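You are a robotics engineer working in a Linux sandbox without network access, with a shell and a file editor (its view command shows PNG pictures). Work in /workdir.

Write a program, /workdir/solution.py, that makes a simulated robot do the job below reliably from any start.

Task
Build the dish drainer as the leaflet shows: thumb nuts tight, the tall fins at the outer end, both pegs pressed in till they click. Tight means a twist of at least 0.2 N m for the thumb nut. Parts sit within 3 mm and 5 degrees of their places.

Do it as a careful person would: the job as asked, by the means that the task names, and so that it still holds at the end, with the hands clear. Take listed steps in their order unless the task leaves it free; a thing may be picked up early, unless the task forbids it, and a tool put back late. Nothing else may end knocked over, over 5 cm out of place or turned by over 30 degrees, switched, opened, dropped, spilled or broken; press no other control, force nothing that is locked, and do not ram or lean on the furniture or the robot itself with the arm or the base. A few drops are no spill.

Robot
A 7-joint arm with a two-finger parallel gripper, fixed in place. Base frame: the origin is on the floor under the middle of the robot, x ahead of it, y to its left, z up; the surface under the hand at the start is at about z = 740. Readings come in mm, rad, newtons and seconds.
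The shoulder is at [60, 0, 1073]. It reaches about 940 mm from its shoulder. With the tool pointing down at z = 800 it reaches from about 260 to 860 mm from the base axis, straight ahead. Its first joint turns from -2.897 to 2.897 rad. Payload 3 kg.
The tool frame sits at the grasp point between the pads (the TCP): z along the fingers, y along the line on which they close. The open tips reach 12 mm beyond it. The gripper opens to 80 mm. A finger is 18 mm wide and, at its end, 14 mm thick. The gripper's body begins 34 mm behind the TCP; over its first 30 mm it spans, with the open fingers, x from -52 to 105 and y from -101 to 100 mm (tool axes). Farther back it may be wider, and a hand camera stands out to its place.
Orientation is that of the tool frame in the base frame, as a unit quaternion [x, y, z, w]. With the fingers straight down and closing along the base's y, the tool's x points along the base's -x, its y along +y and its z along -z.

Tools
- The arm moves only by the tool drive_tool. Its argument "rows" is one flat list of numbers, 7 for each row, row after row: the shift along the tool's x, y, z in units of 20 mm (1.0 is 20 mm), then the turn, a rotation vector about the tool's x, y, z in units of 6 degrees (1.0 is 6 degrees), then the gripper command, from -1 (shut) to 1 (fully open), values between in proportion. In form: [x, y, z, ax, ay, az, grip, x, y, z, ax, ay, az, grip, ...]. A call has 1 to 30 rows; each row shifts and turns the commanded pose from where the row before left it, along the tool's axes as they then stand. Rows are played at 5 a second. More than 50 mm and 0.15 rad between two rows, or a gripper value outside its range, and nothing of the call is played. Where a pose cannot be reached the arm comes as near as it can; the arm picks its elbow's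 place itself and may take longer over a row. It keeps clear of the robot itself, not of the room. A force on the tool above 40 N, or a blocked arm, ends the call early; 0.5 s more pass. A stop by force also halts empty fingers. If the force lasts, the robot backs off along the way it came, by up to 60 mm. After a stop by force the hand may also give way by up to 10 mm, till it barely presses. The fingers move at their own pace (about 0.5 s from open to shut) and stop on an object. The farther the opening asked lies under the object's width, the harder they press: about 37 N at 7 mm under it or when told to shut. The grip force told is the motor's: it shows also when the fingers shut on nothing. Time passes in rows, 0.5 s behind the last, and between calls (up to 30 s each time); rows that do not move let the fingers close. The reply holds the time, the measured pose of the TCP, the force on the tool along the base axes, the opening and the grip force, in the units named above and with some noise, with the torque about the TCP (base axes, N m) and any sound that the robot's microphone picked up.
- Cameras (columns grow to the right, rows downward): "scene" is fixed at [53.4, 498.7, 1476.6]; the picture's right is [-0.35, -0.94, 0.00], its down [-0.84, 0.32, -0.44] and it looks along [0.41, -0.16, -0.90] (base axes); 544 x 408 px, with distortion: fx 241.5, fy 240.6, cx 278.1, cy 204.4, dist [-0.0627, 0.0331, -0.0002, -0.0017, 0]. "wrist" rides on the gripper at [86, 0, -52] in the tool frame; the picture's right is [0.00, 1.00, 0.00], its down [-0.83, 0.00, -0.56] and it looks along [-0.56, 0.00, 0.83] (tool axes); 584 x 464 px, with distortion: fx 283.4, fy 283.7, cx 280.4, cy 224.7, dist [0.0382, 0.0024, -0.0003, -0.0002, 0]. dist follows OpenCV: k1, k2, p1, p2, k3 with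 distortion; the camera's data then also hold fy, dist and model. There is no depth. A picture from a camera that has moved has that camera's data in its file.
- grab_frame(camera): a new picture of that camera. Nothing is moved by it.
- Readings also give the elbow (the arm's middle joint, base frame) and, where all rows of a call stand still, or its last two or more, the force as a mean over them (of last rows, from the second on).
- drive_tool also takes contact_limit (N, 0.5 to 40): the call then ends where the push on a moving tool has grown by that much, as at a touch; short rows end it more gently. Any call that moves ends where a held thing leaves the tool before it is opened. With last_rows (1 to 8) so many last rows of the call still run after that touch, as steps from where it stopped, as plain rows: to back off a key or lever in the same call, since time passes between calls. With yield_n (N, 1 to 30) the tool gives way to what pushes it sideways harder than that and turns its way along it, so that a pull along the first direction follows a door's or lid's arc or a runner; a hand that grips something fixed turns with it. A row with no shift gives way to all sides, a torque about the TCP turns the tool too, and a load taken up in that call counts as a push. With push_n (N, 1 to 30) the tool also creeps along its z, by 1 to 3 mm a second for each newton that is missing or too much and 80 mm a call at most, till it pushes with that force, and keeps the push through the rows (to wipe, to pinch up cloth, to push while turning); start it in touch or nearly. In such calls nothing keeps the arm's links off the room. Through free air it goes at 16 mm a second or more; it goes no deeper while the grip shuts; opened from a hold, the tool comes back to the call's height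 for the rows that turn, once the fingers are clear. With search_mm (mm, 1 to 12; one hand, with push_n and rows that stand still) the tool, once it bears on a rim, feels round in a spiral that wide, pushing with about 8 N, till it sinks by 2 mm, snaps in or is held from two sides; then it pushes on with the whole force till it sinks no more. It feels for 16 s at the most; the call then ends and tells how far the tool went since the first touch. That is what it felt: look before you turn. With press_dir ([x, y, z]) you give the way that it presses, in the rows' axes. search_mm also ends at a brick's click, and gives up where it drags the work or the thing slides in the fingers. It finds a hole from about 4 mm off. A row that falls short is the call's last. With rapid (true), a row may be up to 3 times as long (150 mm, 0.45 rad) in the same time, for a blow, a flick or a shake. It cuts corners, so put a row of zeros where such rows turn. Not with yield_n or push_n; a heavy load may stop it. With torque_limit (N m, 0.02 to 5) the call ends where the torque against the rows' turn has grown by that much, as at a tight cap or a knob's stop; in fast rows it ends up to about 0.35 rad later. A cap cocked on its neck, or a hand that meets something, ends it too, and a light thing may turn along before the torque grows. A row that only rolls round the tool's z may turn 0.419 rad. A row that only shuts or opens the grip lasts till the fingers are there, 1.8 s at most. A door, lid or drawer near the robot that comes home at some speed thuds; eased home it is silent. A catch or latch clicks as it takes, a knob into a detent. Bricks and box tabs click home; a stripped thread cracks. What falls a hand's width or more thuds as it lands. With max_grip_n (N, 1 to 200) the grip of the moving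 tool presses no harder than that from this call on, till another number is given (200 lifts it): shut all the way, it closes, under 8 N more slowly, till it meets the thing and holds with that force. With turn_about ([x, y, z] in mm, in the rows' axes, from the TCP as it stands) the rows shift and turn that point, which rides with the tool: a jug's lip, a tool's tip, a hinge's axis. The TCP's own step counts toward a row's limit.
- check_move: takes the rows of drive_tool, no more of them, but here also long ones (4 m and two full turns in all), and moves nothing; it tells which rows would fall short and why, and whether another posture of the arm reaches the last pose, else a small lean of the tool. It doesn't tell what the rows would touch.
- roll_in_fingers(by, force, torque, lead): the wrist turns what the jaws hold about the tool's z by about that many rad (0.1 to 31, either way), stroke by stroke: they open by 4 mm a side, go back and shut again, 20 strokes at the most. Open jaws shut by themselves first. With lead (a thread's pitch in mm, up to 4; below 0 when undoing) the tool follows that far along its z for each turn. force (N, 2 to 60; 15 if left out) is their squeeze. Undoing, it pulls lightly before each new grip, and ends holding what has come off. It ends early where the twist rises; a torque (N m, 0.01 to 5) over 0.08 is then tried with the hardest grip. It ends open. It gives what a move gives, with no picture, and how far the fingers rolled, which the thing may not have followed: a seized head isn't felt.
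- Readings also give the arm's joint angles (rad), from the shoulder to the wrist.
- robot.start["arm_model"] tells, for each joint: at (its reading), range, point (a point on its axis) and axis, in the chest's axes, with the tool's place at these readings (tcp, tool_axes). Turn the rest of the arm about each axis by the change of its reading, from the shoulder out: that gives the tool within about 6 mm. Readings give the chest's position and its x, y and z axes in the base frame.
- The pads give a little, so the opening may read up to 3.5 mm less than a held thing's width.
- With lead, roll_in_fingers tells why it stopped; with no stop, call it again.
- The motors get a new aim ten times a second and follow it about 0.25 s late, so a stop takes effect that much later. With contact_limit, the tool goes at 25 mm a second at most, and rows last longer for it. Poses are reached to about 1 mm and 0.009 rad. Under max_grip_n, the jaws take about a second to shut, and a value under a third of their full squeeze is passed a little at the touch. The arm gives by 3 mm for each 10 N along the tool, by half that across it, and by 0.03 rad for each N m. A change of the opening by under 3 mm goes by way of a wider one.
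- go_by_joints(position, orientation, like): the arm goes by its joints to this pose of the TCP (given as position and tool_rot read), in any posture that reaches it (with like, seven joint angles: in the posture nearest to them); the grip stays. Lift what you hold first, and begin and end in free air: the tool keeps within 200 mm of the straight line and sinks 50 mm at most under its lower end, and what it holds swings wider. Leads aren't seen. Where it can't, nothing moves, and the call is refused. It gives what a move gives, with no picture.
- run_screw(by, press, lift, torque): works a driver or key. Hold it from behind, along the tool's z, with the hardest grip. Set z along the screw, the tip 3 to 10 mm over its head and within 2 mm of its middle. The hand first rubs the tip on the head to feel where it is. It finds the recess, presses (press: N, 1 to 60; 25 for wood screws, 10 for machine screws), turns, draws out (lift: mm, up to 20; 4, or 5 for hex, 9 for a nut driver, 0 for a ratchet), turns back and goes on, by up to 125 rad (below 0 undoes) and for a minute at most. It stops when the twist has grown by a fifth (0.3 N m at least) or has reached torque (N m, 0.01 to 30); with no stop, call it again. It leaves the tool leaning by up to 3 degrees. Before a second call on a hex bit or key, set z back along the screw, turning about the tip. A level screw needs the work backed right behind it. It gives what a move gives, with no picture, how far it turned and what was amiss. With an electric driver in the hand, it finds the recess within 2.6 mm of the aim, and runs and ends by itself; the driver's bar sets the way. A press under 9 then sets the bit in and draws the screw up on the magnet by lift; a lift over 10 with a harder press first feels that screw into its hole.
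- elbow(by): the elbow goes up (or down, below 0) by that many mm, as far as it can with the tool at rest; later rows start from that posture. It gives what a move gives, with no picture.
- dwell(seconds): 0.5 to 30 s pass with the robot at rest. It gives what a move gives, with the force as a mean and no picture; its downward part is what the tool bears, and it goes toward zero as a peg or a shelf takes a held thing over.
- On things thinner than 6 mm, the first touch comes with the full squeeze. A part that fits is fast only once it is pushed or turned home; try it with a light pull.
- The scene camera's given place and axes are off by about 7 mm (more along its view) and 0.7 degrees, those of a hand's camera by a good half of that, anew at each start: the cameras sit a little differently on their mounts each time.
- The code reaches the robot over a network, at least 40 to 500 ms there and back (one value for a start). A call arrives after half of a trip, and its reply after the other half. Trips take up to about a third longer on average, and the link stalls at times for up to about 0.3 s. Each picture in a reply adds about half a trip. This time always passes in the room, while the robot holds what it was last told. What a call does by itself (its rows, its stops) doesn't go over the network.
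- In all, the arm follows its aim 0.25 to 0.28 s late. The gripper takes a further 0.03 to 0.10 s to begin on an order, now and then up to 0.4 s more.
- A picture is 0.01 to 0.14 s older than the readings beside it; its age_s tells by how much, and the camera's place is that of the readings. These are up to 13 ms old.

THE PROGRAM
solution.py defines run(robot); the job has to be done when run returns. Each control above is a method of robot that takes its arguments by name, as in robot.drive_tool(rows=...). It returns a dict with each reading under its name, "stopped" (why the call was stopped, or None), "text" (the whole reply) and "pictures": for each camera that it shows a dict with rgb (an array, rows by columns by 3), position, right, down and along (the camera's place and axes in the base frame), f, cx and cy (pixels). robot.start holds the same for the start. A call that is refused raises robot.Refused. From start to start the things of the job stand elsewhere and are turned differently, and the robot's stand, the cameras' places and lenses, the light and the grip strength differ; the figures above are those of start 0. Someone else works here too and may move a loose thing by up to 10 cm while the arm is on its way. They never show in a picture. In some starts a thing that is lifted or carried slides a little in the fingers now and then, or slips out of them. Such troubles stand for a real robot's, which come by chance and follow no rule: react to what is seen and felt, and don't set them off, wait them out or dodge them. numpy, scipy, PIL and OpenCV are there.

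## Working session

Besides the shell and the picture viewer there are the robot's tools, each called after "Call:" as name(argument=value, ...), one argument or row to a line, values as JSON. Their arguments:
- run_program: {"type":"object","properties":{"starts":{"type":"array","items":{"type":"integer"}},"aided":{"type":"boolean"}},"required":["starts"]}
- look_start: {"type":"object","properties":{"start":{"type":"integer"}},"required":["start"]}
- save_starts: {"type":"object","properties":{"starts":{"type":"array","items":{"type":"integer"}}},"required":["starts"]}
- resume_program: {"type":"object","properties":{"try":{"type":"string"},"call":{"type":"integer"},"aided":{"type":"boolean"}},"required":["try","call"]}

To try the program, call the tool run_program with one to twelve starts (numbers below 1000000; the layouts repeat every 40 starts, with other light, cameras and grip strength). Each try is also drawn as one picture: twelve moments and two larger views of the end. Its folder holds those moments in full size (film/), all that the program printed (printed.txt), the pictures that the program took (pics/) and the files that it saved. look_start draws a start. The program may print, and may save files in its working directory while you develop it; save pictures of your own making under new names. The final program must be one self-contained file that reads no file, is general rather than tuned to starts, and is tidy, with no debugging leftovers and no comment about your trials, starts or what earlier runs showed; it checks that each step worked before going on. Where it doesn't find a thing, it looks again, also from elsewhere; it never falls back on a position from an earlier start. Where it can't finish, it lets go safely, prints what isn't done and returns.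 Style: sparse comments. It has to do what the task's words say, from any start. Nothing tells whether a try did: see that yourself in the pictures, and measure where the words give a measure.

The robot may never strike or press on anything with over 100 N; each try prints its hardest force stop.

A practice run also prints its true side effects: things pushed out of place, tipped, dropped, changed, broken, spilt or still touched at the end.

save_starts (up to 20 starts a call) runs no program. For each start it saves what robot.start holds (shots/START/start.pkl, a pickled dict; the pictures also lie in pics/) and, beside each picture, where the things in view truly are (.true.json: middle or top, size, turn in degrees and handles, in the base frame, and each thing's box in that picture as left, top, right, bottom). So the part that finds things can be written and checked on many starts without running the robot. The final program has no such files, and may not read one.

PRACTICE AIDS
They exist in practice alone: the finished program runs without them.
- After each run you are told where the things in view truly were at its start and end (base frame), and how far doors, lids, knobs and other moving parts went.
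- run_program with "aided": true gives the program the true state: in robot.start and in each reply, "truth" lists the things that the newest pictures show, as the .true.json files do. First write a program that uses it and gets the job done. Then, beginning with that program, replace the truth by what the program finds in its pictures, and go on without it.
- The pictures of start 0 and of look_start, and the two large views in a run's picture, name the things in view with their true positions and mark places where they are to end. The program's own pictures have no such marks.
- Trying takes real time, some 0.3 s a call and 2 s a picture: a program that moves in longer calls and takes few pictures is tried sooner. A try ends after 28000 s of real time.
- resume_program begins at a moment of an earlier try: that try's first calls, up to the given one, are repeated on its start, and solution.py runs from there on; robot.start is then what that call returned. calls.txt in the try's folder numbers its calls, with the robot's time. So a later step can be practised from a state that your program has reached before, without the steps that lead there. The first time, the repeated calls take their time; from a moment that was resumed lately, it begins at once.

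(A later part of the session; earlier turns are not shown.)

```bash
cd /workdir; cat src/a_head.py src/b_shapes.py src/c_view.py
```

```text
"""Builds the dish drainer.

Every part has a small 3D model. The models are fitted to the edges in wrist pictures, and they
tell the planner where the hand has room. Lengths are in mm, angles in degrees, poses are 4x4.
"""
import collections
import contextlib
import functools
import itertools

import cv2
import numpy as np
from numpy.linalg import inv, norm
from scipy.spatial import cKDTree
from scipy.spatial.transform import Rotation

UP = np.array([0.0, 0.0, 1.0])
SHOULDER = np.array([60.0, 0.0, 1073.0])
TABLE = 740.0
SLAB_THICKNESS = 17.0
RAIL_HEIGHT = 22.0
RAIL_MIDDLE = -72.0
RAIL_SIDES = (-45.0, 45.0)
HOLES = (-104.0, 104.0)
NOTCHES = [27.0 * (i - 2.5) for i in range(6)]
STUDS = [(RAIL_MIDDLE + x, y) for x in HOLES for y in RAIL_SIDES]
STUD_HEIGHT = 33.0
SOCKETS = [(85.0, -42.0), (160.0, -42.0)]
FRAME = (124.8, 38.2)
RACK_SLOTS = [34.0 * (i - 2.5) for i in range(6)]
STAND_SLOTS = (('divider', -56.0, 18.0), ('peg', 0.0, 6.0), ('peg', 56.0, 6.0))
FIN_HEIGHTS = {'tall fin': 95.0, 'short fin': 62.0}
STOCK = {'rack': 1, 'stand': 1, 'rail': 2, 'nut': 4, 'tall fin': 3, 'short fin': 3, 'holder': 1,
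         'divider': 1, 'peg': 2}


class Failed(Exception):
    """The job cannot go on."""


class NoWay(Failed):
    """No grip leads from where a part lies to where it should go."""


class Setback(Exception):
    """A step went wrong and may be tried again."""


def frame(x=0.0, y=0.0, z=0.0, yaw=0.0, pitch=0.0, roll=0.0):
    turn = Rotation.from_euler('xyz', [roll, pitch, yaw], degrees=True)
    return rigid(turn.as_matrix(), (x, y, z))


def rigid(axes, origin):
    pose = np.eye(4)
    pose[:3, :3], pose[:3, 3] = axes, origin
    return pose


def twist(six):
    return rigid(Rotation.from_rotvec(six[3:], degrees=True).as_matrix(), six[:3])


def untwist(pose):
    return np.r_[pose[:3, 3], Rotation.from_matrix(pose[:3, :3]).as_rotvec(degrees=True)]


def carry(pose, points):
    return np.asarray(points, float) @ pose[:3, :3].T + pose[:3, 3]


def shifted(pose, by):
    return rigid(pose[:3, :3], pose[:3, 3] + by)


def unit(vector):
    return vector / (norm(vector) + 1e-9)


def cross(a, b):
    return np.array([a[1] * b[2] - a[2] * b[1], a[2] * b[0] - a[0] * b[2], a[0] * b[1] - a[1] * b[0]])


def heading(vector):
    return np.degrees(np.arctan2(vector[1], vector[0]))


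def angle(a, b):
    return np.degrees(np.arctan2(norm(cross(a, b)), a @ b))


def spaced(low, high, step):
    return np.linspace(low, high, max(1, int(np.ceil(abs(high - low) / step))) + 1)


def ring(x, y, radius, count):
    turn = np.arange(count) * 2 * np.pi / count
    return np.c_[x + radius * np.cos(turn), y + radius * np.sin(turn)]


def oblong(x0, x1, y0, y1):
    return np.array([(x0, y0), (x1, y0), (x1, y1), (x0, y1)], float)


HAND_DOWN = frame(pitch=180)
CAMERA_MOUNT = rigid(frame(pitch=-34.2, yaw=0)[:3, :3] @ frame(yaw=90)[:3, :3], (86.4, 0.0, -52.0))


class Shape:
    """Edges to look for, convex solids that hide things, and coloured points on the surface."""

    def __init__(self, colour, step=4.0):
        self.colour, self.step = colour, step
        self.points, self.tangents, self.skin = (np.zeros((0, 3)) for _ in range(3))
        self.paint = np.zeros(0, object)
        self.curves, self.solids = [], []

    def line(self, a, b, step=None):
        a, b = np.array(a, float), np.array(b, float)
        length = norm(b - a)
        count, spare = max(1, round(length / (step or self.step))), min(1.0, length / 3)
        along = spare + (length - 2 * spare) * (np.arange(count) + 0.5) / count
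        self.points = np.vstack([self.points, a + np.outer(along / length, b - a)])
        self.tangents = np.vstack([self.tangents, np.tile((b - a) / length, (count, 1))])

    def loop(self, corners, z):
        for a, b in zip(corners, np.roll(corners, 1, 0)):
            self.line((*a, z), (*b, z))

    def circle(self, x, y, z, radius, count):
        self.loop(ring(x, y, radius / np.cos(np.pi / count), count), z)

    def prism(self, corners, z0, z1, colour=None, pose=np.eye(4), step=5.0):
        sides = np.roll(corners, -1, 0) - corners
        normals = np.c_[sides[:, 1], -sides[:, 0]] / norm(sides, axis=1)[:, None]
        limits = (normals * corners).sum(1)
        planes = np.r_[np.c_[normals, 0 * limits, -limits], [[0, 0, 1, -z1], [0, 0, -1, z0]]]
        self.solids.append(planes @ inv(pose))
        rim = np.vstack([a + np.outer(spaced(0, norm(d), step)[:-1] / norm(d), d)
                         for a, d in zip(corners, sides)])
        spans = [spaced(low, high, step) for low, high in zip(corners.min(0), corners.max(0))]
        grid = np.array(list(itertools.product(*spans)))
        grid = grid[(grid @ normals.T - limits).max(1) < -1]
        layers = [(rim, z) for z in spaced(z0, z1, step)] + [(grid, z0), (grid, z1)]
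        skin = np.vstack([np.c_[flat, np.full(len(flat), z)] for flat, z in layers])
        self.skin = np.vstack([self.skin, carry(pose, skin)])
        self.paint = np.r_[self.paint, [colour or self.colour] * len(skin)]
        self.low, self.high = self.skin.min(0), self.skin.max(0)
        self.middle, self.inner = (self.low + self.high) / 2, self.skin.clip(self.low + 2, self.high - 2)

    def block(self, x0, x1, y0, y1, z0, z1, colour=None):
        self.prism(oblong(x0, x1, y0, y1), z0, z1, colour)
        self.loop(oblong(x0, x1, y0, y1), z1)

    def rod(self, x, y, radius, z0, z1, colour=None, bare=(0.0, 0.0)):
        self.prism(ring(x, y, radius - 0.1, 10), z0, z1, colour)
        self.curves.append((ring(x, y, radius, 60), spaced(z0 + bare[0], z1 - bare[1], self.step), frame()))

    def edges(self, eye):
        """Edge points and their directions, with the outlines of curved faces as seen from the eye."""
        points, tangents = [self.points], [self.tangents]
        for profile, heights, pose in self.curves:
            rays = (profile - (eye @ pose[:3, :3])[:2]) @ (1, 1j)
            bearing = np.angle(rays / (rays.mean() + 1e-9))
            for end in (bearing.argmin(), bearing.argmax()) if np.ptp(bearing) < 2.8 else ():
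                points.append(carry(pose, np.c_[np.tile(profile[end], (len(heights), 1)), heights]))
                tangents.append(np.tile(pose[:3, 2], (len(heights), 1)))
        return np.vstack(points), np.vstack(tangents)

    def hides(self, points, eye, grow):
        rays, middle = eye - points, self.middle
        along = np.clip(((middle - points) * rays).sum(1) / (rays * rays).sum(1), 0, 1)
        miss = norm(points + along[:, None] * rays - middle, axis=1)
        near = np.flatnonzero(miss < norm(self.high - middle) + 3)
        hidden = np.zeros(len(points), bool)
        for planes in self.solids if len(near) else []:
            rate = rays[near] @ planes[:, :3].T
            rate[rate == 0] = 1e-9
            cut = (grow - planes[:, 3] - points[near] @ planes[:, :3].T) / rate
            enter = np.where(rate < 0, cut, 0).max(1)
            hidden[near] |= np.maximum(enter, 0) < np.minimum(np.where(rate > 0, cut, 1).min(1), 1)
        return hidden


def slab_shape():
    shape = Shape('pale', 5.0)
    shape.block(-195, 195, -80, 80, -SLAB_THICKNESS, 0)
    for x, y in STUDS:
        shape.rod(x, y, 3.0, 0, STUD_HEIGHT, 'any', bare=(6, 4))
    for x, y in SOCKETS:
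        shape.circle(x, y, 0, 8.2, 16)
    x, y = FRAME
    for a, b in ((51, 30), (55.8, 34.8)):
        shape.loop(oblong(x - a, x + a, y - b, y + b), 9)
    for side in (-1, 1):
        shape.prism(oblong(-2.4, 2.4, -34.8, 34.8) + (x + 53.4 * side, y), 0, 9, 'grey')
        shape.prism(oblong(-51, 51, -2.4, 2.4) + (x, y + 32.4 * side), 0, 9, 'grey')
    return shape


def rail_shape():
    shape = Shape('wood')
    floor = 12.2
    cuts = [-115.5] + [x + side for x in NOTCHES for side in (-5.5, 5.5)] + [115.5]
    shape.prism(oblong(-115.5, 115.5, -10, 10), 0, floor)
    shape.loop(oblong(-115.5, 115.5, -10, 10), 0)
    for x0, x1 in zip(cuts[::2], cuts[1::2]):
        shape.block(x0, x1, -10, 10, floor, RAIL_HEIGHT)
    for y in (-10, 10):
        for x0, x1 in zip(cuts[1::2], cuts[2::2]):
            shape.line((x0, y, floor), (x1, y, floor))
        for x in cuts:
            shape.line((x, y, floor * (abs(x) < 100)), (x, y, RAIL_HEIGHT))
    for x, z in itertools.product(HOLES, (0, RAIL_HEIGHT)):
        shape.circle(x, 0, z, 3.2, 10)
    return shape


def nut_shape():
    shape = Shape('teal')
    for z, radius, count in ((15.8, 12.2, 24), (15.8, 3.1, 10), (5, 12.2, 24), (0, 7.9, 16), (0, 3.1, 10)):
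        shape.circle(0, 0, z, radius, count)
    shape.rod(0, 0, 12.3, 5, 15.8, bare=(2, 2))
    shape.rod(0, 0, 7.9, 0, 5, bare=(1, 1))
    return shape


def fin_shape(height):
    shape = Shape('wood')
    arch = ring(0, 0, 1, 192)[:97] * (66, 30) + (0, height - 30)
    foot = [(-66, 0)] + [(y + dy, z) for y in RAIL_SIDES for dy, z in
                         ((-10.8, 0), (-10.8, 10.6), (10.8, 10.6), (10.8, 0))] + [(66, 0)]
    outline = np.vstack([arch[::4], foot])
    for x in (-5, 5):
        for a, b in zip(outline, np.roll(outline, 1, 0)):
            shape.line((x, *a), (x, *b))
    for y in (-66, 66):
        shape.line((-5, y, 0), (5, y, 0), step=1.2)
    upright = frame(yaw=90, roll=90)
    shape.curves.append((np.vstack([arch, (-66, 0), (66, 0)]), np.linspace(-4, 4, 7), upright))
    shape.prism(np.vstack([arch[::8], (-66, 10.6), (66, 10.6)]), -5, 5, pose=upright)
    for y0, y1 in ((-66, -55.8), (-34.2, 34.2), (55.8, 66)):
        shape.prism(oblong(-5, 5, y0, y1), 0, 10.6)
    return shape


def holder_shape():
    shape = Shape('grey')
    for side in (-1, 1):
        for inset, z in ((0, 82), (3, 82), (0, 0)):
            shape.line((-43, side * (29 - inset), z), (43, side * (29 - inset), z))
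            shape.line((side * (50 - inset), -22, z), (side * (50 - inset), 22, z))
        shape.prism(oblong(-47, 47, -1.5, 1.5) + (0, side * 27.5), 0, 82)
        shape.prism(oblong(-1.5, 1.5, -26, 26) + (side * 48.5, 0), 0, 82)
    shape.prism(oblong(-47, 47, -26, 26), 0, 3, step=8.0)
    corners = np.vstack([ring(x, y, 7, 32) for x, y in oblong(-43, 43, -22, 22)])
    shape.curves.append((corners, spaced(4, 78, 5), frame()))
    return shape


def divider_shape():
    shape = Shape('teal')
    corners = oblong(-2.5, 2.5, -25, 25)
    shape.prism(corners, 0, 102)
    for z in (0, 102):
        for side in (-1, 1):
            shape.line((2.5 * side, -25, z), (2.5 * side, 25, z))
            shape.line((-2.5, 25 * side, z), (2.5, 25 * side, z), step=1.0)
    for corner in corners:
        shape.line((*corner, 0), (*corner, 102))
    return shape


def peg_shape():
    shape = Shape('wood')
    shape.rod(0, 0, 4.2, 0, 12, 'any', bare=(2, 2))
    shape.rod(0, 0, 7.5, 12, 104.4, bare=(4, 4))
    shape.rod(0, 0, 8.47, 104.4, 119, 'teal', bare=(2, 3))
    shape.prism(ring(0, 0, 3.5, 10), 119, 124.2, 'teal')
    for z, radius in ((0, 4.2), (12, 7.5), (104.4, 8.47)):
        shape.circle(0, 0, z, radius, 16)
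    return shape


def rack_shape():
    shape = Shape('wood', 5.0)
    shape.block(-110, 110, -68, 68, 0, 8)
    for x in np.arange(-3, 4) * 34.0:
        shape.prism(oblong(max(x - 11, -110), min(x + 11, 110), -20, 20), 8, 24)
    return shape


def stand_shape():
    shape = Shape('wood', 5.0)
    shape.block(-85, 85, -32, 32, 0, 18)
    for x in (-63, -49):
        shape.block(x - 3.5, x + 3.5, -25, 25, 18, 36)
    for _, x, _ in STAND_SLOTS[1:]:
        shape.circle(x, 0, 18, 5.6, 16)
    return shape


LEAFLET = frame(z=4, pitch=30)


def leaflet_shape():
    shape = Shape('pale', 8.0)
    corners = carry(LEAFLET, [(0, -211, 0), (0, 211, 0), (0, 211, 302), (0, -211, 302)])
    for a, b in zip(corners, np.roll(corners, 1, 0)):
        shape.line(a, b)
    shape.prism(oblong(0, 4, -211, 211), 0, 302, pose=LEAFLET, step=9.0)
    return shape


SHAPES = {'slab': slab_shape(), 'rail': rail_shape(), 'nut': nut_shape(),
          'holder': holder_shape(), 'divider': divider_shape(), 'peg': peg_shape(),
          'rack': rack_shape(), 'stand': stand_shape(), 'leaflet': leaflet_shape(),
          **{kind: fin_shape(height) for kind, height in FIN_HEIGHTS.items()}}


ROUND = ('nut', 'peg')
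# These stand loosely in a slot or a hole, and may lean there.
SLOTTED = (*FIN_HEIGHTS, 'divider', 'peg')
# Pitch and roll of the ways in which each part can lie.
RESTS = {kind: [(0, 0), (90, 0), (-90, 0)] for kind in STOCK}
RESTS['nut'] += [(180, 0)]
RESTS['rail'] = RESTS['holder'] = RESTS['nut'] + [(0, 90), (0, -90)]
# How far above its seat a part first meets the drainer.
ENGAGE = {'rail': 33, 'nut': 11, 'tall fin': 21, 'short fin': 21, 'holder': 9, 'divider': 79, 'peg': 11.4}


def resting(kind, pitch=0.0, roll=0.0, lift=0.0):
    pose = frame(pitch=pitch, roll=roll)
    skin = carry(pose, SHAPES[kind].skin)
    return shifted(pose, (*-(skin.min(0) + skin.max(0))[:2] / 2, lift - skin[:, 2].min()))


@functools.lru_cache(None)
def twins(kind):
    """The turns that leave a part looking the same."""
    turns = [frame(yaw=yaw) for yaw in range(0, 360, 15 if kind in ROUND else 180)]
    return turns + [turn @ frame(z=102, roll=180) for turn in turns if kind == 'divider']


FLARE = 0.48


def finger_shape(width):
    """Both fingers in the tool frame: straight tips, flaring out further back."""
    shape = Shape('any')
    for yaw in (0, 180):
        pose = frame(yaw=yaw) @ frame(y=width / 2, yaw=90, roll=90)
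        shape.prism(oblong(0, 15, -7, 12), -10, 10, pose=pose, step=30)
        shape.prism(np.array([(8, -50), (35, -50), (15, -7), (3, -7)]), -11, 11, pose=pose, step=30)
    return shape


BODY_BOXES = np.array([[(-24, -101, -50), (24, 101, -34)], [(-32, -102, -105), (32, 102, -50)],
                       [(70, -22, -85), (113, 22, -44)], [(30, -22, -115), (95, 22, -70)],
                       [(-56, -22, -105), (-30, 22, -49)], [(-56, -56, -260), (56, 56, -100)]])


class Part:
    def __init__(self, kind, pose):
        self.kind, self.shape, self.pose = kind, SHAPES[kind], pose
        self.seat, self.stray = None, False

    @property
    def middle(self):
        return carry(self.pose, self.shape.middle)

    @property
    def skin(self):
        return carry(self.pose, self.shape.skin)


def misfit(part, pose):
    """How far a part is from a pose, as a share of what is allowed."""
    turns = np.array([untwist(inv(pose @ twin) @ part.pose)[3:] for twin in twins(part.kind)])
    turn = norm(turns[:, :2] if part.kind in ROUND else turns, axis=1).min()
    return max(norm(part.middle - carry(pose, part.shape.middle)) / 3, turn / 5)


def ramp(value, low, high):
    return np.clip((value - low) / (high - low), 0, 1)


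def sample(image, pixels, how=cv2.INTER_LINEAR):
    flat = pixels.reshape(-1, 2).astype(np.float32)
    grid = np.resize(flat, (len(flat) // 1024 + 1, 1024, 2))
    values = cv2.remap(image, grid, None, how, borderMode=cv2.BORDER_REPLICATE)
    depth = image.shape[2:]
    return values.reshape(-1, *depth)[:len(flat)].reshape(pixels.shape[:-1] + depth)


def edge_field(image, blur, strong):
    """Edge strength, up to one, along twice the edge's angle; clutter then sums to nothing."""
    image = cv2.GaussianBlur(image, (0, 0), 0.8)
    dx, dy = (cv2.Sobel(image, cv2.CV_32F, i, 1 - i) / 8 for i in (1, 0))
    field = np.dstack([(dx * dx - dy * dy).sum(2), 2 * (dx * dy).sum(2)])
    field /= (dx * dx + dy * dy).sum(2)[..., None] + strong ** 2
    return cv2.GaussianBlur(field, (0, 0), blur)


def doubled(normals):
    return np.stack([normals[..., 0] ** 2 - normals[..., 1] ** 2,
                     2 * normals[..., 0] * normals[..., 1]], -1)


# The last rows of a wrist picture may show the gripper's body.
BODY_ROWS = 40


class View:
    """One wrist picture, with the poses of the tool, the fingers and what they carry."""

    def __init__(self, picture, width):
        axes = np.column_stack([picture[key] for key in ('right', 'down', 'along')])
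        camera = rigid(Rotation.from_matrix(axes).as_matrix(), picture['position'])
        self.tool = camera @ inv(CAMERA_MOUNT)
        self.focus = np.array([picture['f'], picture.get('fy', picture['f'])])
        self.centre = np.array([picture['cx'], picture['cy']])
        self.lens = picture.get('dist', np.zeros(5))
        self.rgb = np.asarray(picture['rgb'], np.float32)[..., :3]
        self.size = np.array(self.rgb.shape[1::-1])
        self.smooth = cv2.GaussianBlur(255 * (self.rgb / 255) ** 1.6, (0, 0), 0.7)
        self.field = edge_field(self.rgb, 1.2, 5.0)
        self.fingers, self.carried = finger_shape(width), {}

    def pixels(self, points):
        x, y = np.moveaxis(points[..., :2] / np.maximum(points[..., 2:], 1), -1, 0)
        k1, k2, p1, p2, k3 = self.lens
        r = np.minimum(x * x + y * y, 4)
        gain = 1 + r * (k1 + r * (k2 + r * k3))
        return self.centre + self.focus * np.stack(
            [x * gain + 2 * p1 * x * y + p2 * (r + 2 * x * x),
             y * gain + 2 * p2 * x * y + p1 * (r + 2 * y * y)], -1)

    def covers(self, points):
        pixels = self.pixels(points)
        inside = (pixels > 4) & (pixels < self.size - (5, BODY_ROWS))
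        return inside.all(-1) & (points[..., 2] > 20)

    def free(self, mount):
        """A mask of the picture without its border and the fingers."""
        mask = np.zeros(self.size[::-1], np.float32)
        mask[5:-BODY_ROWS, 5:-5] = 1
        pixels = self.pixels(carry(inv(mount), self.fingers.skin)).clip(-2000, 2000)
        for finger in np.split(pixels.astype(np.int32), 2):
            cv2.fillConvexPoly(mask, cv2.convexHull(finger), 0)
        return cv2.erode(mask, np.ones((7, 7), np.uint8))

    def nearest_edges(self, pixels, normals, reach):
        """How far along each normal the likeliest edge lies, and how strong it is."""
        steps = np.arange(-reach - 1.5, reach + 1.51, 0.5)
        lines = pixels[:, None] + steps[:, None] * normals[:, None]
        sideways = (normals[:, ::-1] * (-1, 1))[:, None]
        profile = sum(sample(self.smooth, lines + k * sideways, cv2.INTER_CUBIC) for k in (-1, 0, 1))
        slope = norm(profile[:, 4:] - profile[:, :-4], axis=2) / 6
        before, here, after, steps = slope[:, :-2], slope[:, 1:-1], slope[:, 2:], steps[3:-3]
        merit = np.sqrt(here) * np.exp(-(steps / reach) ** 2) * (here >= before) * (here > after)
        best = np.arange(len(pixels)), merit.argmax(1)
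        bend = np.minimum(before[best] - 2 * here[best] + after[best], -1e-6)
        found = merit[best] > 0
        offsets = steps[best[1]] + 0.25 * (before[best] - after[best]) / bend * found
        return offsets, here[best] * found
```

```bash
cd /workdir; cat src/d_scene.py src/e_find.py
```

```text
ON_TABLE = np.array([10.0, 10.0, 0.2, 0.05, 0.05, 8.0])
# Ways to slip in the fingers: the sag, the spans to search, the play of the fit, and a penalty.
SLIPS = ((0, (0, 0, 0), (0.4, 0.4, 0.6), 0.0), (0, (0, 0, 0), (2, 2, 3), 0.05),
         (7, (0, 7, 0), (0.4, 2, 0.6), 0.1), (0, (0, 0, 30), (0.4, 0.4, 3), 0.08),
         (0, (10, 12, 14), (2, 2, 3), 0.17))
# Height, roll and pitch of the ways in which a part gets caught above its seat.
CAUGHT = {'holder': [(4.5, 8.8, 0), (4.5, -8.8, 0), (4.5, 0, 5.2), (4.5, 0, -5.2), (9, 0, 0)],
          **dict.fromkeys(FIN_HEIGHTS, [(3, 0, 0), (5.3, 6.5, 0), (5.3, -6.5, 0), (10.7, 0, 0)])}


class Scene:
    """The parts as far as they are known, and the means to measure them in pictures."""

    def __init__(self):
        self.parts = []
        self.mount = CAMERA_MOUNT.copy()
        self.table, self.border = TABLE, None
        self.tint = np.ones(3)

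    def of(self, kind):
        return [part for part in self.parts if part.kind == kind]

    def loose(self, kind):
        return [part for part in self.of(kind) if part.seat is None]

    def lacks(self, kind):
        return len(self.of(kind)) < STOCK[kind]

    def load_of(self, tray):
        return [part for part in self.parts if part.kind in ENGAGE and part.seat is None
                and (abs(carry(inv(tray.pose), part.middle)) < tray.shape.high)[:2].all()]

    def balance(self, views):
        """Takes the grey table top as the neutral colour."""
        rgb = np.vstack([view.rgb[view.size[1] // 3::4, ::4].reshape(-1, 3) for view in views])
        grey = (np.ptp(rgb, axis=1) < 0.25 * rgb.max(1)) & (abs(rgb.mean(1) - 90) < 45)
        self.tint = np.median(rgb[grey] / rgb[grey].mean(1, keepdims=True), axis=0)

    def shade(self, rgb, colour):
        """How much like the named colour these pixels are, from 0 to 1."""
        red, green, blue = np.moveaxis(rgb / self.tint.astype(np.float32) + 3, -1, 0)
        warmth = (red - blue) / (red + blue)
        wood, teal = ramp(warmth, 0.16, 0.25), ramp((green - red) / (green + red), 0.06, 0.14)
        if colour in ('wood', 'teal'):
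            return wood if colour == 'wood' else teal
        return (1 - wood) * (1 - teal) * (ramp(green, 110, 145) if colour == 'pale'
                                          else ramp(warmth, 0.09, 0.05))

    def in_sight(self, points, view, own=None):
        camera = view.tool @ self.mount
        seen = view.covers(carry(inv(camera), points))
        screens = [(view.fingers, view.tool, 1.5)]
        screens += [(part.shape, view.carried.get(part, part.pose), 0.3)
                    for part in self.parts if part is not own]
        screens += [(own.shape, own.pose, -0.3)] if own else []
        for shape, pose, grow in screens:
            if seen.any():
                back = inv(pose)
                seen[seen] = ~shape.hides(carry(back, points[seen]), carry(back, camera[:3, 3]), grow)
        return seen

    def outline(self, part, view):
        """The part's visible edge points: in the room, in the picture, and their normals there."""
        camera = view.tool @ self.mount
        points, tangents = part.shape.edges(carry(inv(part.pose), camera[:3, 3]))
        points, tangents = carry(part.pose, points), tangents @ part.pose[:3, :3].T
        local = carry(inv(camera), points)
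        pixels = view.pixels(local)
        along = view.pixels(local + 0.5 * tangents @ camera[:3, :3]) - pixels
        length = norm(along, axis=1)
        keep = self.in_sight(points, view, part) & (length * local[:, 2] > 0.12 * view.focus[0])
        return points[keep], pixels[keep], along[keep, ::-1] * (-1, 1) / length[keep, None]

    def search(self, part, views, pivot, spans, count=9):
        """Moves the part to the best of a grid of poses around the pivot."""
        grid = np.array(list(itertools.product(
            *[np.linspace(-span, span, count) if span else [0.0] for span in spans])))
        turns = Rotation.from_rotvec(grid[:, 3:], degrees=True).as_matrix()
        merit = np.zeros(len(grid))
        for view in views:
            points, _, normals = self.outline(part, view)
            skip = len(points) // 150 + 1
            moved = carry(inv(pivot), points[::skip]) @ turns.transpose(0, 2, 1) + grid[:, None, :3]
            pixels = view.pixels(carry(inv(view.tool @ self.mount) @ pivot, moved))
            merit += skip * (sample(view.field, pixels) * doubled(normals[::skip])).sum((1, 2))
        best = grid[np.argmax(merit - 1e-3 * norm(grid, axis=1))]
        part.pose = pivot @ twist(best) @ inv(pivot) @ part.pose

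    def fit(self, part, views, pivot, spread, reaches=(4, 3, 2, 2), calibrate=False):
        """Draws the model onto the edges in the pictures; may correct the camera's mount too."""
        first, mount = part.pose, self.mount
        stiffness = 1 / np.r_[spread, [10, 10, 10, 1, 1, 1] if calibrate else [1e-4] * 6] ** 2
        change = np.zeros(12)
        for reach in reaches:
            slopes, misses, weights = [np.zeros((0, 12))], [[]], [[]]
            for view in views:
                points, pixels, normals = self.outline(part, view)
                if not len(points):
                    continue
                offsets, strength = view.nearest_edges(pixels, normals, reach)
                camera = view.tool @ self.mount
                local = carry(inv(camera), points)
                pull = np.column_stack([((view.pixels(local + 0.1 * axis) - pixels) * normals).sum(1)
                                        for axis in np.eye(3)]) / 0.1
                push = pull @ camera[:3, :3].T @ pivot[:3, :3]
                lever = carry(inv(pivot), points) - change[:3]
                slopes.append(np.c_[push, np.radians(np.cross(lever, push)),
                                    -pull, -np.radians(np.cross(local, pull))])
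                misses.append(offsets)
                weights.append(ramp(strength, 2, 12))
            slopes, misses, weights = map(np.concatenate, (slopes, misses, weights))
            step = np.zeros(12)
            for width in np.geomspace(reach, max(0.5, reach / 5), 10):
                trust = weights / (1 + ((slopes @ step - misses) / width) ** 2) ** 2
                step = np.linalg.solve(slopes.T @ (slopes * trust[:, None]) + np.diag(stiffness),
                                       slopes.T @ (trust * misses) - stiffness * change)
            change += step
            part.pose = pivot @ twist(change[:6]) @ inv(pivot) @ first
            self.mount = mount @ twist(change[6:])

    def support(self, part, views):
        """The share of the part's visible edge points that the pictures bear out, and their number."""
        hits = total = 0
        for view in views:
            _, pixels, normals = self.outline(part, view)
            if len(pixels):
                offsets, strength = view.nearest_edges(pixels, normals, 2)
                aligned = (sample(view.field, pixels) * doubled(normals)).sum(1) > 0.05
                hits += np.sum((abs(offsets) < 1.3) & (strength > 2.5) & aligned)
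                total += len(pixels)
        return hits / max(total, 1), total

    def hue(self, part, views):
        """How far the part's visible surface has the colours it should have, from 0 to 1."""
        shape, skip = part.shape, len(part.shape.skin) // 300 + 1
        paint, inner = shape.paint[::skip], shape.inner[::skip]
        shades = {colour: [] for colour in set(paint) - {'any'}}
        for view in views:
            seen = self.in_sight(part.skin[::skip], view, part)
            rgb = sample(view.rgb, view.pixels(carry(inv(view.tool @ self.mount) @ part.pose, inner)))
            for colour, found in shades.items():
                found.extend(self.shade(rgb[seen & (paint == colour)], colour))
        weights = [min(len(found), 20) + 1e-6 for found in shades.values()]
        return np.average([np.mean(found or 0) for found in shades.values()], weights=weights)

    def likeness(self, part, views):
        share, count = self.support(part, views)
        return share * ramp(self.hue(part, views), 0.15, 0.6) * ramp(count, 0, 16)

    def best_views(self, part, views, count=4):
        def worth(view):
            distance = norm((view.tool @ self.mount)[:3, 3] - part.middle)
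            return len(self.outline(part, view)[0]) / distance
        return sorted(views, key=worth, reverse=True)[:count]

    def settle(self, part, views, span=6.0, turn=3.0):
        """Fits a part that is roughly placed on level ground, and tells how well it is seen."""
        views = self.best_views(part, views)
        pivot = frame(*part.middle)
        self.search(part, views, pivot, (span, span, 0, 0, 0, turn * (part.kind not in ROUND)))
        self.fit(part, views, pivot, ON_TABLE * (1, 1, 1, 1, 1, 0.01 if part.kind in ROUND else 1))
        return self.likeness(part, views)

    def refine(self, part, views):
        """Fits a part that is known well; it is moved to other edges only for a clearly better match."""
        start, trials = part.pose, []
        for span, penalty in ((0, 0.0), (4, 0.05)):
            part.pose = start
            trials.append((self.settle(part, views, span, span / 2) - penalty, part.pose))
        if part.kind in SLOTTED and start[2, 2] > 0.9:
            part.pose, sideways = start, 16.0 * (part.kind == 'peg')
            self.search(part, views, start, (0, 0, 0, sideways, 16, 0), 25)
            self.fit(part, views, start, (1, 1, 0.3, 0.1 + sideways / 4, 4, 0.5))
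            trials.append((self.likeness(part, views) - 0.12, part.pose))
        likeness, part.pose = max(trials, key=lambda trial: trial[0])
        return likeness

    def fit_seated(self, part, views, seat):
        """Fits a part that should be in its seat, or has got caught on the way there."""
        part.pose, fin = seat, part.kind in FIN_HEIGHTS
        self.fit(part, views, seat, (1, 1, 1, 0.3, 3 if fin else 0.3, 0.3), (6, 4, 3, 2))
        trials = [(self.likeness(part, views), part.pose)]
        for height, roll, pitch in CAUGHT.get(part.kind, ()):
            part.pose, pivot = seat @ frame(z=height, roll=roll, pitch=pitch), seat @ frame(z=19)
            spans = (0, 0, 3 if height < 4 else 1, 0, 12, 0) if fin else (7, 7, 0, 0, 0, 0)
            self.search(part, views, pivot, spans, 13)
            self.fit(part, views, pivot, (0.6, 1, 1, 0.6, 2 if fin else 0.6, 0.3))
            trials.append((self.likeness(part, views) - 0.03, part.pose))
        note('  caught', ' '.join('%.2f' % t[0] for t in trials)) if part.kind == 'holder' else 0  #dbg
        likeness, part.pose = max(trials, key=lambda trial: trial[0])
        return likeness

    def fit_held(self, part, view):
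        """Fits a part in the fingers; the simplest slip that explains the picture is preferred."""
        start, tool, trials = part.pose, view.tool, []
        plumb = tool @ frame(pitch=heading(-tool[2, 2::-2]))
        askew = 1.0 if part.kind == 'peg' else 0.2
        for sag, (x, z, swing), (loose_x, loose_z, loose_swing), penalty in SLIPS:
            part.pose = shifted(start, sag * plumb[:3, 2])
            self.search(part, [view], plumb, (x, 0, z, 0, swing, 0), 21 if x else 41)
            self.fit(part, [view], plumb, (loose_x, 0.15, loose_z, askew, loose_swing, 0.2))
            trials.append((self.support(part, [view])[0] - penalty, part.pose))
        _, part.pose = max(trials, key=lambda trial: trial[0])
        note('  in hand', ' '.join('%.2f' % t[0] for t in trials), untwist(inv(tool) @ part.pose @ inv(start) @ tool).round(1))  #dbg

    def overlaps(self, part):
        points = carry(part.pose, part.shape.inner[::3])
        inside = np.zeros(len(points), bool)
        for other in self.parts:
            local = carry(inv(other.pose), points)
            for planes in other.shape.solids:
                inside |= (local @ planes[:, :3].T + planes[:, 3]).max(1) < 0.5
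        return inside.mean() > 0.2

    def is_reversed(self, holder, views):
        """Whether the holder's ends are mixed up: the open one shows light and shade, the base is plain."""
        votes = 0.0
        for view, (z, sign) in itertools.product(views, ((83, -1), (-1, 1))):
            points = carry(holder.pose, [(x, y, z) for x in range(-40, 41, 5) for y in range(-20, 21, 5)])
            camera, seen = view.tool @ self.mount, self.in_sight(points, view, holder)
            if seen.mean() > 0.3:
                grey = sample(view.rgb, view.pixels(carry(inv(camera), points[seen]))).mean(1)
                facing = abs(unit(camera[:3, 3] - points.mean(0)) @ holder.pose[:3, 2])
                votes += sign * facing * np.clip(grey.std() / grey.mean() - 0.12, -0.1, 0.1)
        return votes > 0


LIKE = 0.4


def loaded_rack():
    """The shape by which the rack is first spotted from above."""
    shape = Shape('wood')
    shape.block(-110, 110, -68, 68, 0, 8)
    for x, side, height in itertools.product(RACK_SLOTS, (-5, 5), FIN_HEIGHTS.values()):
        shape.line((x + side, -25, height + 7), (x + side, 25, height + 7))
    return shape


def plan_of(shape, rest):
    """Layers of level edges with their normals, and points inside and just outside the outline."""
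    eye = carry(inv(rest), 5000 * UP)
    points, tangents = shape.edges(eye)
    seen = ~shape.hides(points + 1.5 * eye / norm(eye), eye, 0.6)
    points, tangents = carry(rest, points), tangents @ rest[:3, :3].T
    seen &= abs(tangents[:, 2]) < 0.25
    layers, total = [], seen.sum()
    while seen.any():
        layer = seen & (points[:, 2] > points[seen, 2].max() - 5)
        if layer.sum() > 0.2 * total:
            layers.append((points[layer, 2].mean(), points[layer, :2], tangents[layer, 1::-1] * (-1, 1)))
        seen &= ~layer
    flat = carry(rest, shape.skin)[:, :2]
    hull = cv2.convexHull(flat.astype(np.float32))
    spans = [spaced(low - 9, high + 9, 2.5) for low, high in zip(flat.min(0), flat.max(0))]
    grid = np.array(list(itertools.product(*spans)))
    depth = np.array([cv2.pointPolygonTest(hull, tuple(point), True) for point in grid])
    return layers, grid[(depth > 1) & (depth < 25)], grid[(depth < -3) & (depth > -9)]


def level_map(scene, views, grid, height, colour, blur):
    """Edges and colour on a level plane, averaged over the views."""
    points = np.dstack([grid, np.full(grid.shape[:2], height)])
    total, weight = np.zeros((*grid.shape[:2], 3), np.float32), np.full(grid.shape[:2], 0.4)
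    for view in views:
        local = carry(inv(view.tool @ scene.mount), points).astype(np.float32)
        pixels = view.pixels(local).astype(np.float32)
        rgb = cv2.remap(view.rgb, pixels, None, cv2.INTER_LINEAR, borderMode=cv2.BORDER_REPLICATE)
        free = cv2.remap(view.free(scene.mount), pixels, None, cv2.INTER_NEAREST)
        free *= (local[..., 2] > 20) * np.minimum(1, 450 / norm(local, axis=2)) ** 2
        total += np.dstack([edge_field(rgb, blur, 6.0), scene.shade(rgb, colour)]) * free[..., None]
        weight += free
    return (total / weight[..., None]).astype(np.float32)


def likely_places(scene, views, kind, centre, reach):
    """Poses within reach of the centre at which such a part may lie, the likeliest first."""
    shape, rest = loaded_rack() if kind == 'rack' else SHAPES[kind], resting(kind)
    layers, inside, outside = plan_of(shape, rest)
    radius = norm(outside, axis=1).max()
    cell = max(2.5, radius / 45)
    half, size = int(radius / cell) + 2, int(reach / cell)
    steps = cell * np.arange(-size - half, size + half + 1)
    grid = np.dstack(np.meshgrid(centre[0] + steps, centre[1] + steps))
    maps = [level_map(scene, views, grid, scene.table + z, shape.colour, 0.8) for z, _, _ in layers]
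    count = sum(len(points) for _, points, _ in layers)
    best, turns = np.full((2 * size + 1,) * 2, -9.0), np.zeros((2 * size + 1,) * 2)
    even = np.allclose(inside.mean(0), 0, atol=2) and kind not in ('slab', 'stand')
    for yaw in [0] if kind in ROUND else np.arange(0, 180 if even else 360, min(10, 100 * cell / radius)):
        turn = frame(yaw=yaw)[:2, :2].T

        def cells(points):
            return tuple(np.round(points @ turn / cell + half).astype(int).T[::-1])

        merit = 0
        for (_, points, normals), image in zip(layers, maps):
            kernel = np.zeros((2 * half + 1, 2 * half + 1, 3), np.float32)
            np.add.at(kernel[..., :2], cells(points), 2 * doubled(normals @ turn) / count)
            if image is maps[-1] and shape.colour != 'grey':
                np.add.at(kernel[..., 2], cells(inside), 1 / len(inside))
                np.add.at(kernel[..., 2], cells(outside), -0.8 / len(outside))
            merit = merit + cv2.matchTemplate(image, kernel, cv2.TM_CCORR)
        turns[merit > best] = yaw
        best = np.maximum(best, merit)
    while best.max() > 0.12:
        row, column = map(int, np.unravel_index(best.argmax(), best.shape))
        yield frame(*grid[row + half, column + half], scene.table, turns[row, column]) @ rest, best.max()
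        cv2.circle(best, (column, row), int(14 / cell) + 1, -9.0, -1)


def spot(scene, views, kind, centre, reach):
    """Adds missing parts of a kind that lie within reach of the centre to the scene."""
    def keep(likeness, part, enough):
        if scene.lacks(kind) and likeness > enough and not scene.overlaps(part):
            scene.parts.append(part)
            note('  found', kind, part.middle, '%.2f' % likeness)  #dbg
            return True
        return False

    doubtful = []
    for pose, _ in itertools.islice(likely_places(scene, views, kind, centre, reach), 40):
        part = Part(kind, pose)
        if not scene.overlaps(part):
            likeness = scene.settle(part, views)
            if not keep(likeness, part, 0.7):
                doubtful.append((likeness, part))
        if not scene.lacks(kind) or len(doubtful) == 5:
            break
    for likeness, part in sorted(doubtful, key=lambda pair: -pair[0]):
        keep(likeness, part, LIKE)


def spot_slab(scene, views):
    """Finds the slab roughly; it is checked in one picture, as the camera is not calibrated yet."""
    best, most = None, LIKE
    places = likely_places(scene, views, 'slab', (350, 200), 700)
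    for (pose, _), yaw in itertools.product(itertools.islice(places, 2), (0, 180)):
        slab = Part('slab', pose @ frame(yaw=yaw))
        view = scene.best_views(slab, views, 1)
        scene.search(slab, view, slab.pose, (12, 12, 9, 0, 0, 2), 7)
        scene.fit(slab, view, slab.pose, (10, 10, 10, 0.7, 0.7, 3), (5, 4, 3, 2))
        likeness = scene.likeness(slab, view)
        if likeness > most:
            best, most = Part('slab', frame(*slab.pose[:2, 3], pose[2, 3], heading(slab.pose[:3, 0]))), likeness
    return best


def calibrate(scene, slab, views):
    """Measures the slab together with how the camera really sits on its mount."""
    start, trials = slab.pose, []
    for depth in (0, -7, 7):
        slab.pose, scene.mount = start, CAMERA_MOUNT @ frame(z=depth)
        for reaches, height in (((12, 10, 8, 6, 4), 0.1), ((6, 4, 3, 2, 2), 5)):
            scene.fit(slab, views, slab.pose, (10, 10, height, 0.01, 0.01, 5), reaches, calibrate=True)
        trials.append((scene.likeness(slab, views), slab.pose, scene.mount))
    likeness, slab.pose, scene.mount = max(trials, key=lambda trial: trial[0])
    scene.table = slab.pose[2, 3] - SLAB_THICKNESS
    return likeness


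def spot_leaflet(scene, views, slab):
    """Finds the leaflet, which leans back somewhere beyond the slab."""
    out = slab.pose[:3, 1] * np.sign(slab.pose[:2, 1] @ slab.pose[:2, 3])
    base = frame(*slab.middle[:2], scene.table, heading(out))
    poses = np.array([base @ frame(x, y, 0, yaw) for x, y, yaw in itertools.product(
        range(84, 270, 8), range(-240, 241, 12), range(-24, 25, 3))])
    merit = np.zeros(len(poses))
    for margin in (-7, 7):
        edge = 211 + margin
        points = carry(LEAFLET, [(0, y, -margin) for y in spaced(-200, 200, 50)]
                       + [(0, y, z) for y in (-edge, edge) for z in spaced(10, 200, 40)])
        points = points @ poses[:, :3, :3].transpose(0, 2, 1) + poses[:, None, :3, 3]
        for view in views:
            local = carry(inv(view.tool @ scene.mount), points)
            free = view.free(scene.mount) * (scene.shade(view.rgb, 'pale') - 0.5)
            merit -= margin * (sample(free, view.pixels(local)) * (local[..., 2] > 20)).sum(1)
    leaflet = Part('leaflet', poses[merit.argmax()])
    scene.settle(leaflet, views, 10)
    return leaflet


def spot_fins(scene, views, centre, reach):
    """Finds the rack, and tells the fins in its slots by their height."""
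    for pose, _ in itertools.islice(likely_places(scene, views, 'rack', centre, reach), 4):
        rack = Part('rack', pose)
        if scene.overlaps(rack):
            continue
        close = scene.best_views(rack, views, 6)
        fins = [Part('short fin', pose @ frame(x, 0, 8)) for x in RACK_SLOTS]
        scene.parts += [rack] + fins
        for span in (8, 2):
            seen = []
            for fin, x in zip(fins, RACK_SLOTS):
                trials = []
                for kind in FIN_HEIGHTS:
                    fin.kind, fin.shape, fin.pose = kind, SHAPES[kind], rack.pose @ frame(x, 0, 8)
                    trials.append((scene.settle(fin, close, span, span / 4), kind, fin.pose))
                # A short fin's outline lies partly on a tall one's, but not the other way round.
                likeness, fin.kind, fin.pose = max(
                    trials, key=lambda trial: trial[0] + 0.1 * (trial[1] == 'tall fin'))
                fin.shape = SHAPES[fin.kind]
                if likeness > 0.55:
                    seen.append((fin, untwist(inv(rack.pose) @ fin.pose @ frame(-x, 0, -8))))
            if seen:
                rack.pose = rack.pose @ twist(np.median([offset for _, offset in seen], axis=0))
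        del scene.parts[-7:]
        note('  rack', rack.middle, [fin.kind[0] for fin, _ in seen])  #dbg
        if seen or scene.settle(rack, close) > 0.7:
            scene.parts += [rack] + [fin for fin, _ in seen]
            return


def fill_stand(scene, views, stand, ways_round):
    """Finds the missing parts that are in the stand, which also tell which way round it is."""
    known, start, trials = scene.parts, stand.pose, []
    for yaw in ways_round:
        scene.parts, stand.pose, merit = list(known), start @ frame(yaw=yaw), 0.0
        for kind, x, z in STAND_SLOTS:
            part = Part(kind, stand.pose @ frame(x, 0, z))
            if scene.lacks(kind) and all(norm((other.pose - part.pose)[:3, 3]) > 8 for other in scene.of(kind)):
                likeness = scene.refine(part, scene.best_views(part, views))
                note('  slot', kind, part.middle, part.pose[2, :3] * 10, '%.2f' % likeness)  #dbg
                if likeness > 0.5:
                    scene.parts.append(part)
                    merit += likeness
        trials.append((merit + scene.likeness(stand, scene.best_views(stand, views)), stand.pose, scene.parts))
    _, stand.pose, scene.parts = max(trials, key=lambda trial: trial[0])


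def is_gone(scene, part, views, strict):
    """Whether the pictures show the part's place well, and the part is not there."""
    views = scene.best_views(part, views, 2)
    if max(scene.in_sight(part.skin[::3], view, part).mean() for view in views) < 0.15:
        return False
    # A long part that has been slid along itself still matches by half.
    pose, enough = part.pose, 0.72 if strict and part.kind in ('rail', *FIN_HEIGHTS) else 0.4
    if scene.likeness(part, views) > enough + 0.05:
        return False
    likeness = scene.refine(part, views)
    if likeness < 0.6:
        part.pose = pose
    return likeness < enough


def take_stock(scene, views, centre, reach):
    """Looks for the parts that are missing from the scene."""
    if scene.lacks('rack'):
        spot_fins(scene, views, centre, reach)
    ways_round = (0, 180) if scene.lacks('stand') else (0,)
    if scene.lacks('stand'):
        spot(scene, views, 'stand', centre, reach)
    for stand in scene.of('stand'):
        fill_stand(scene, views, stand, ways_round)
    for kind in ('holder', 'rail', 'nut'):
        if scene.lacks(kind):
            spot(scene, views, kind, centre, reach)
```

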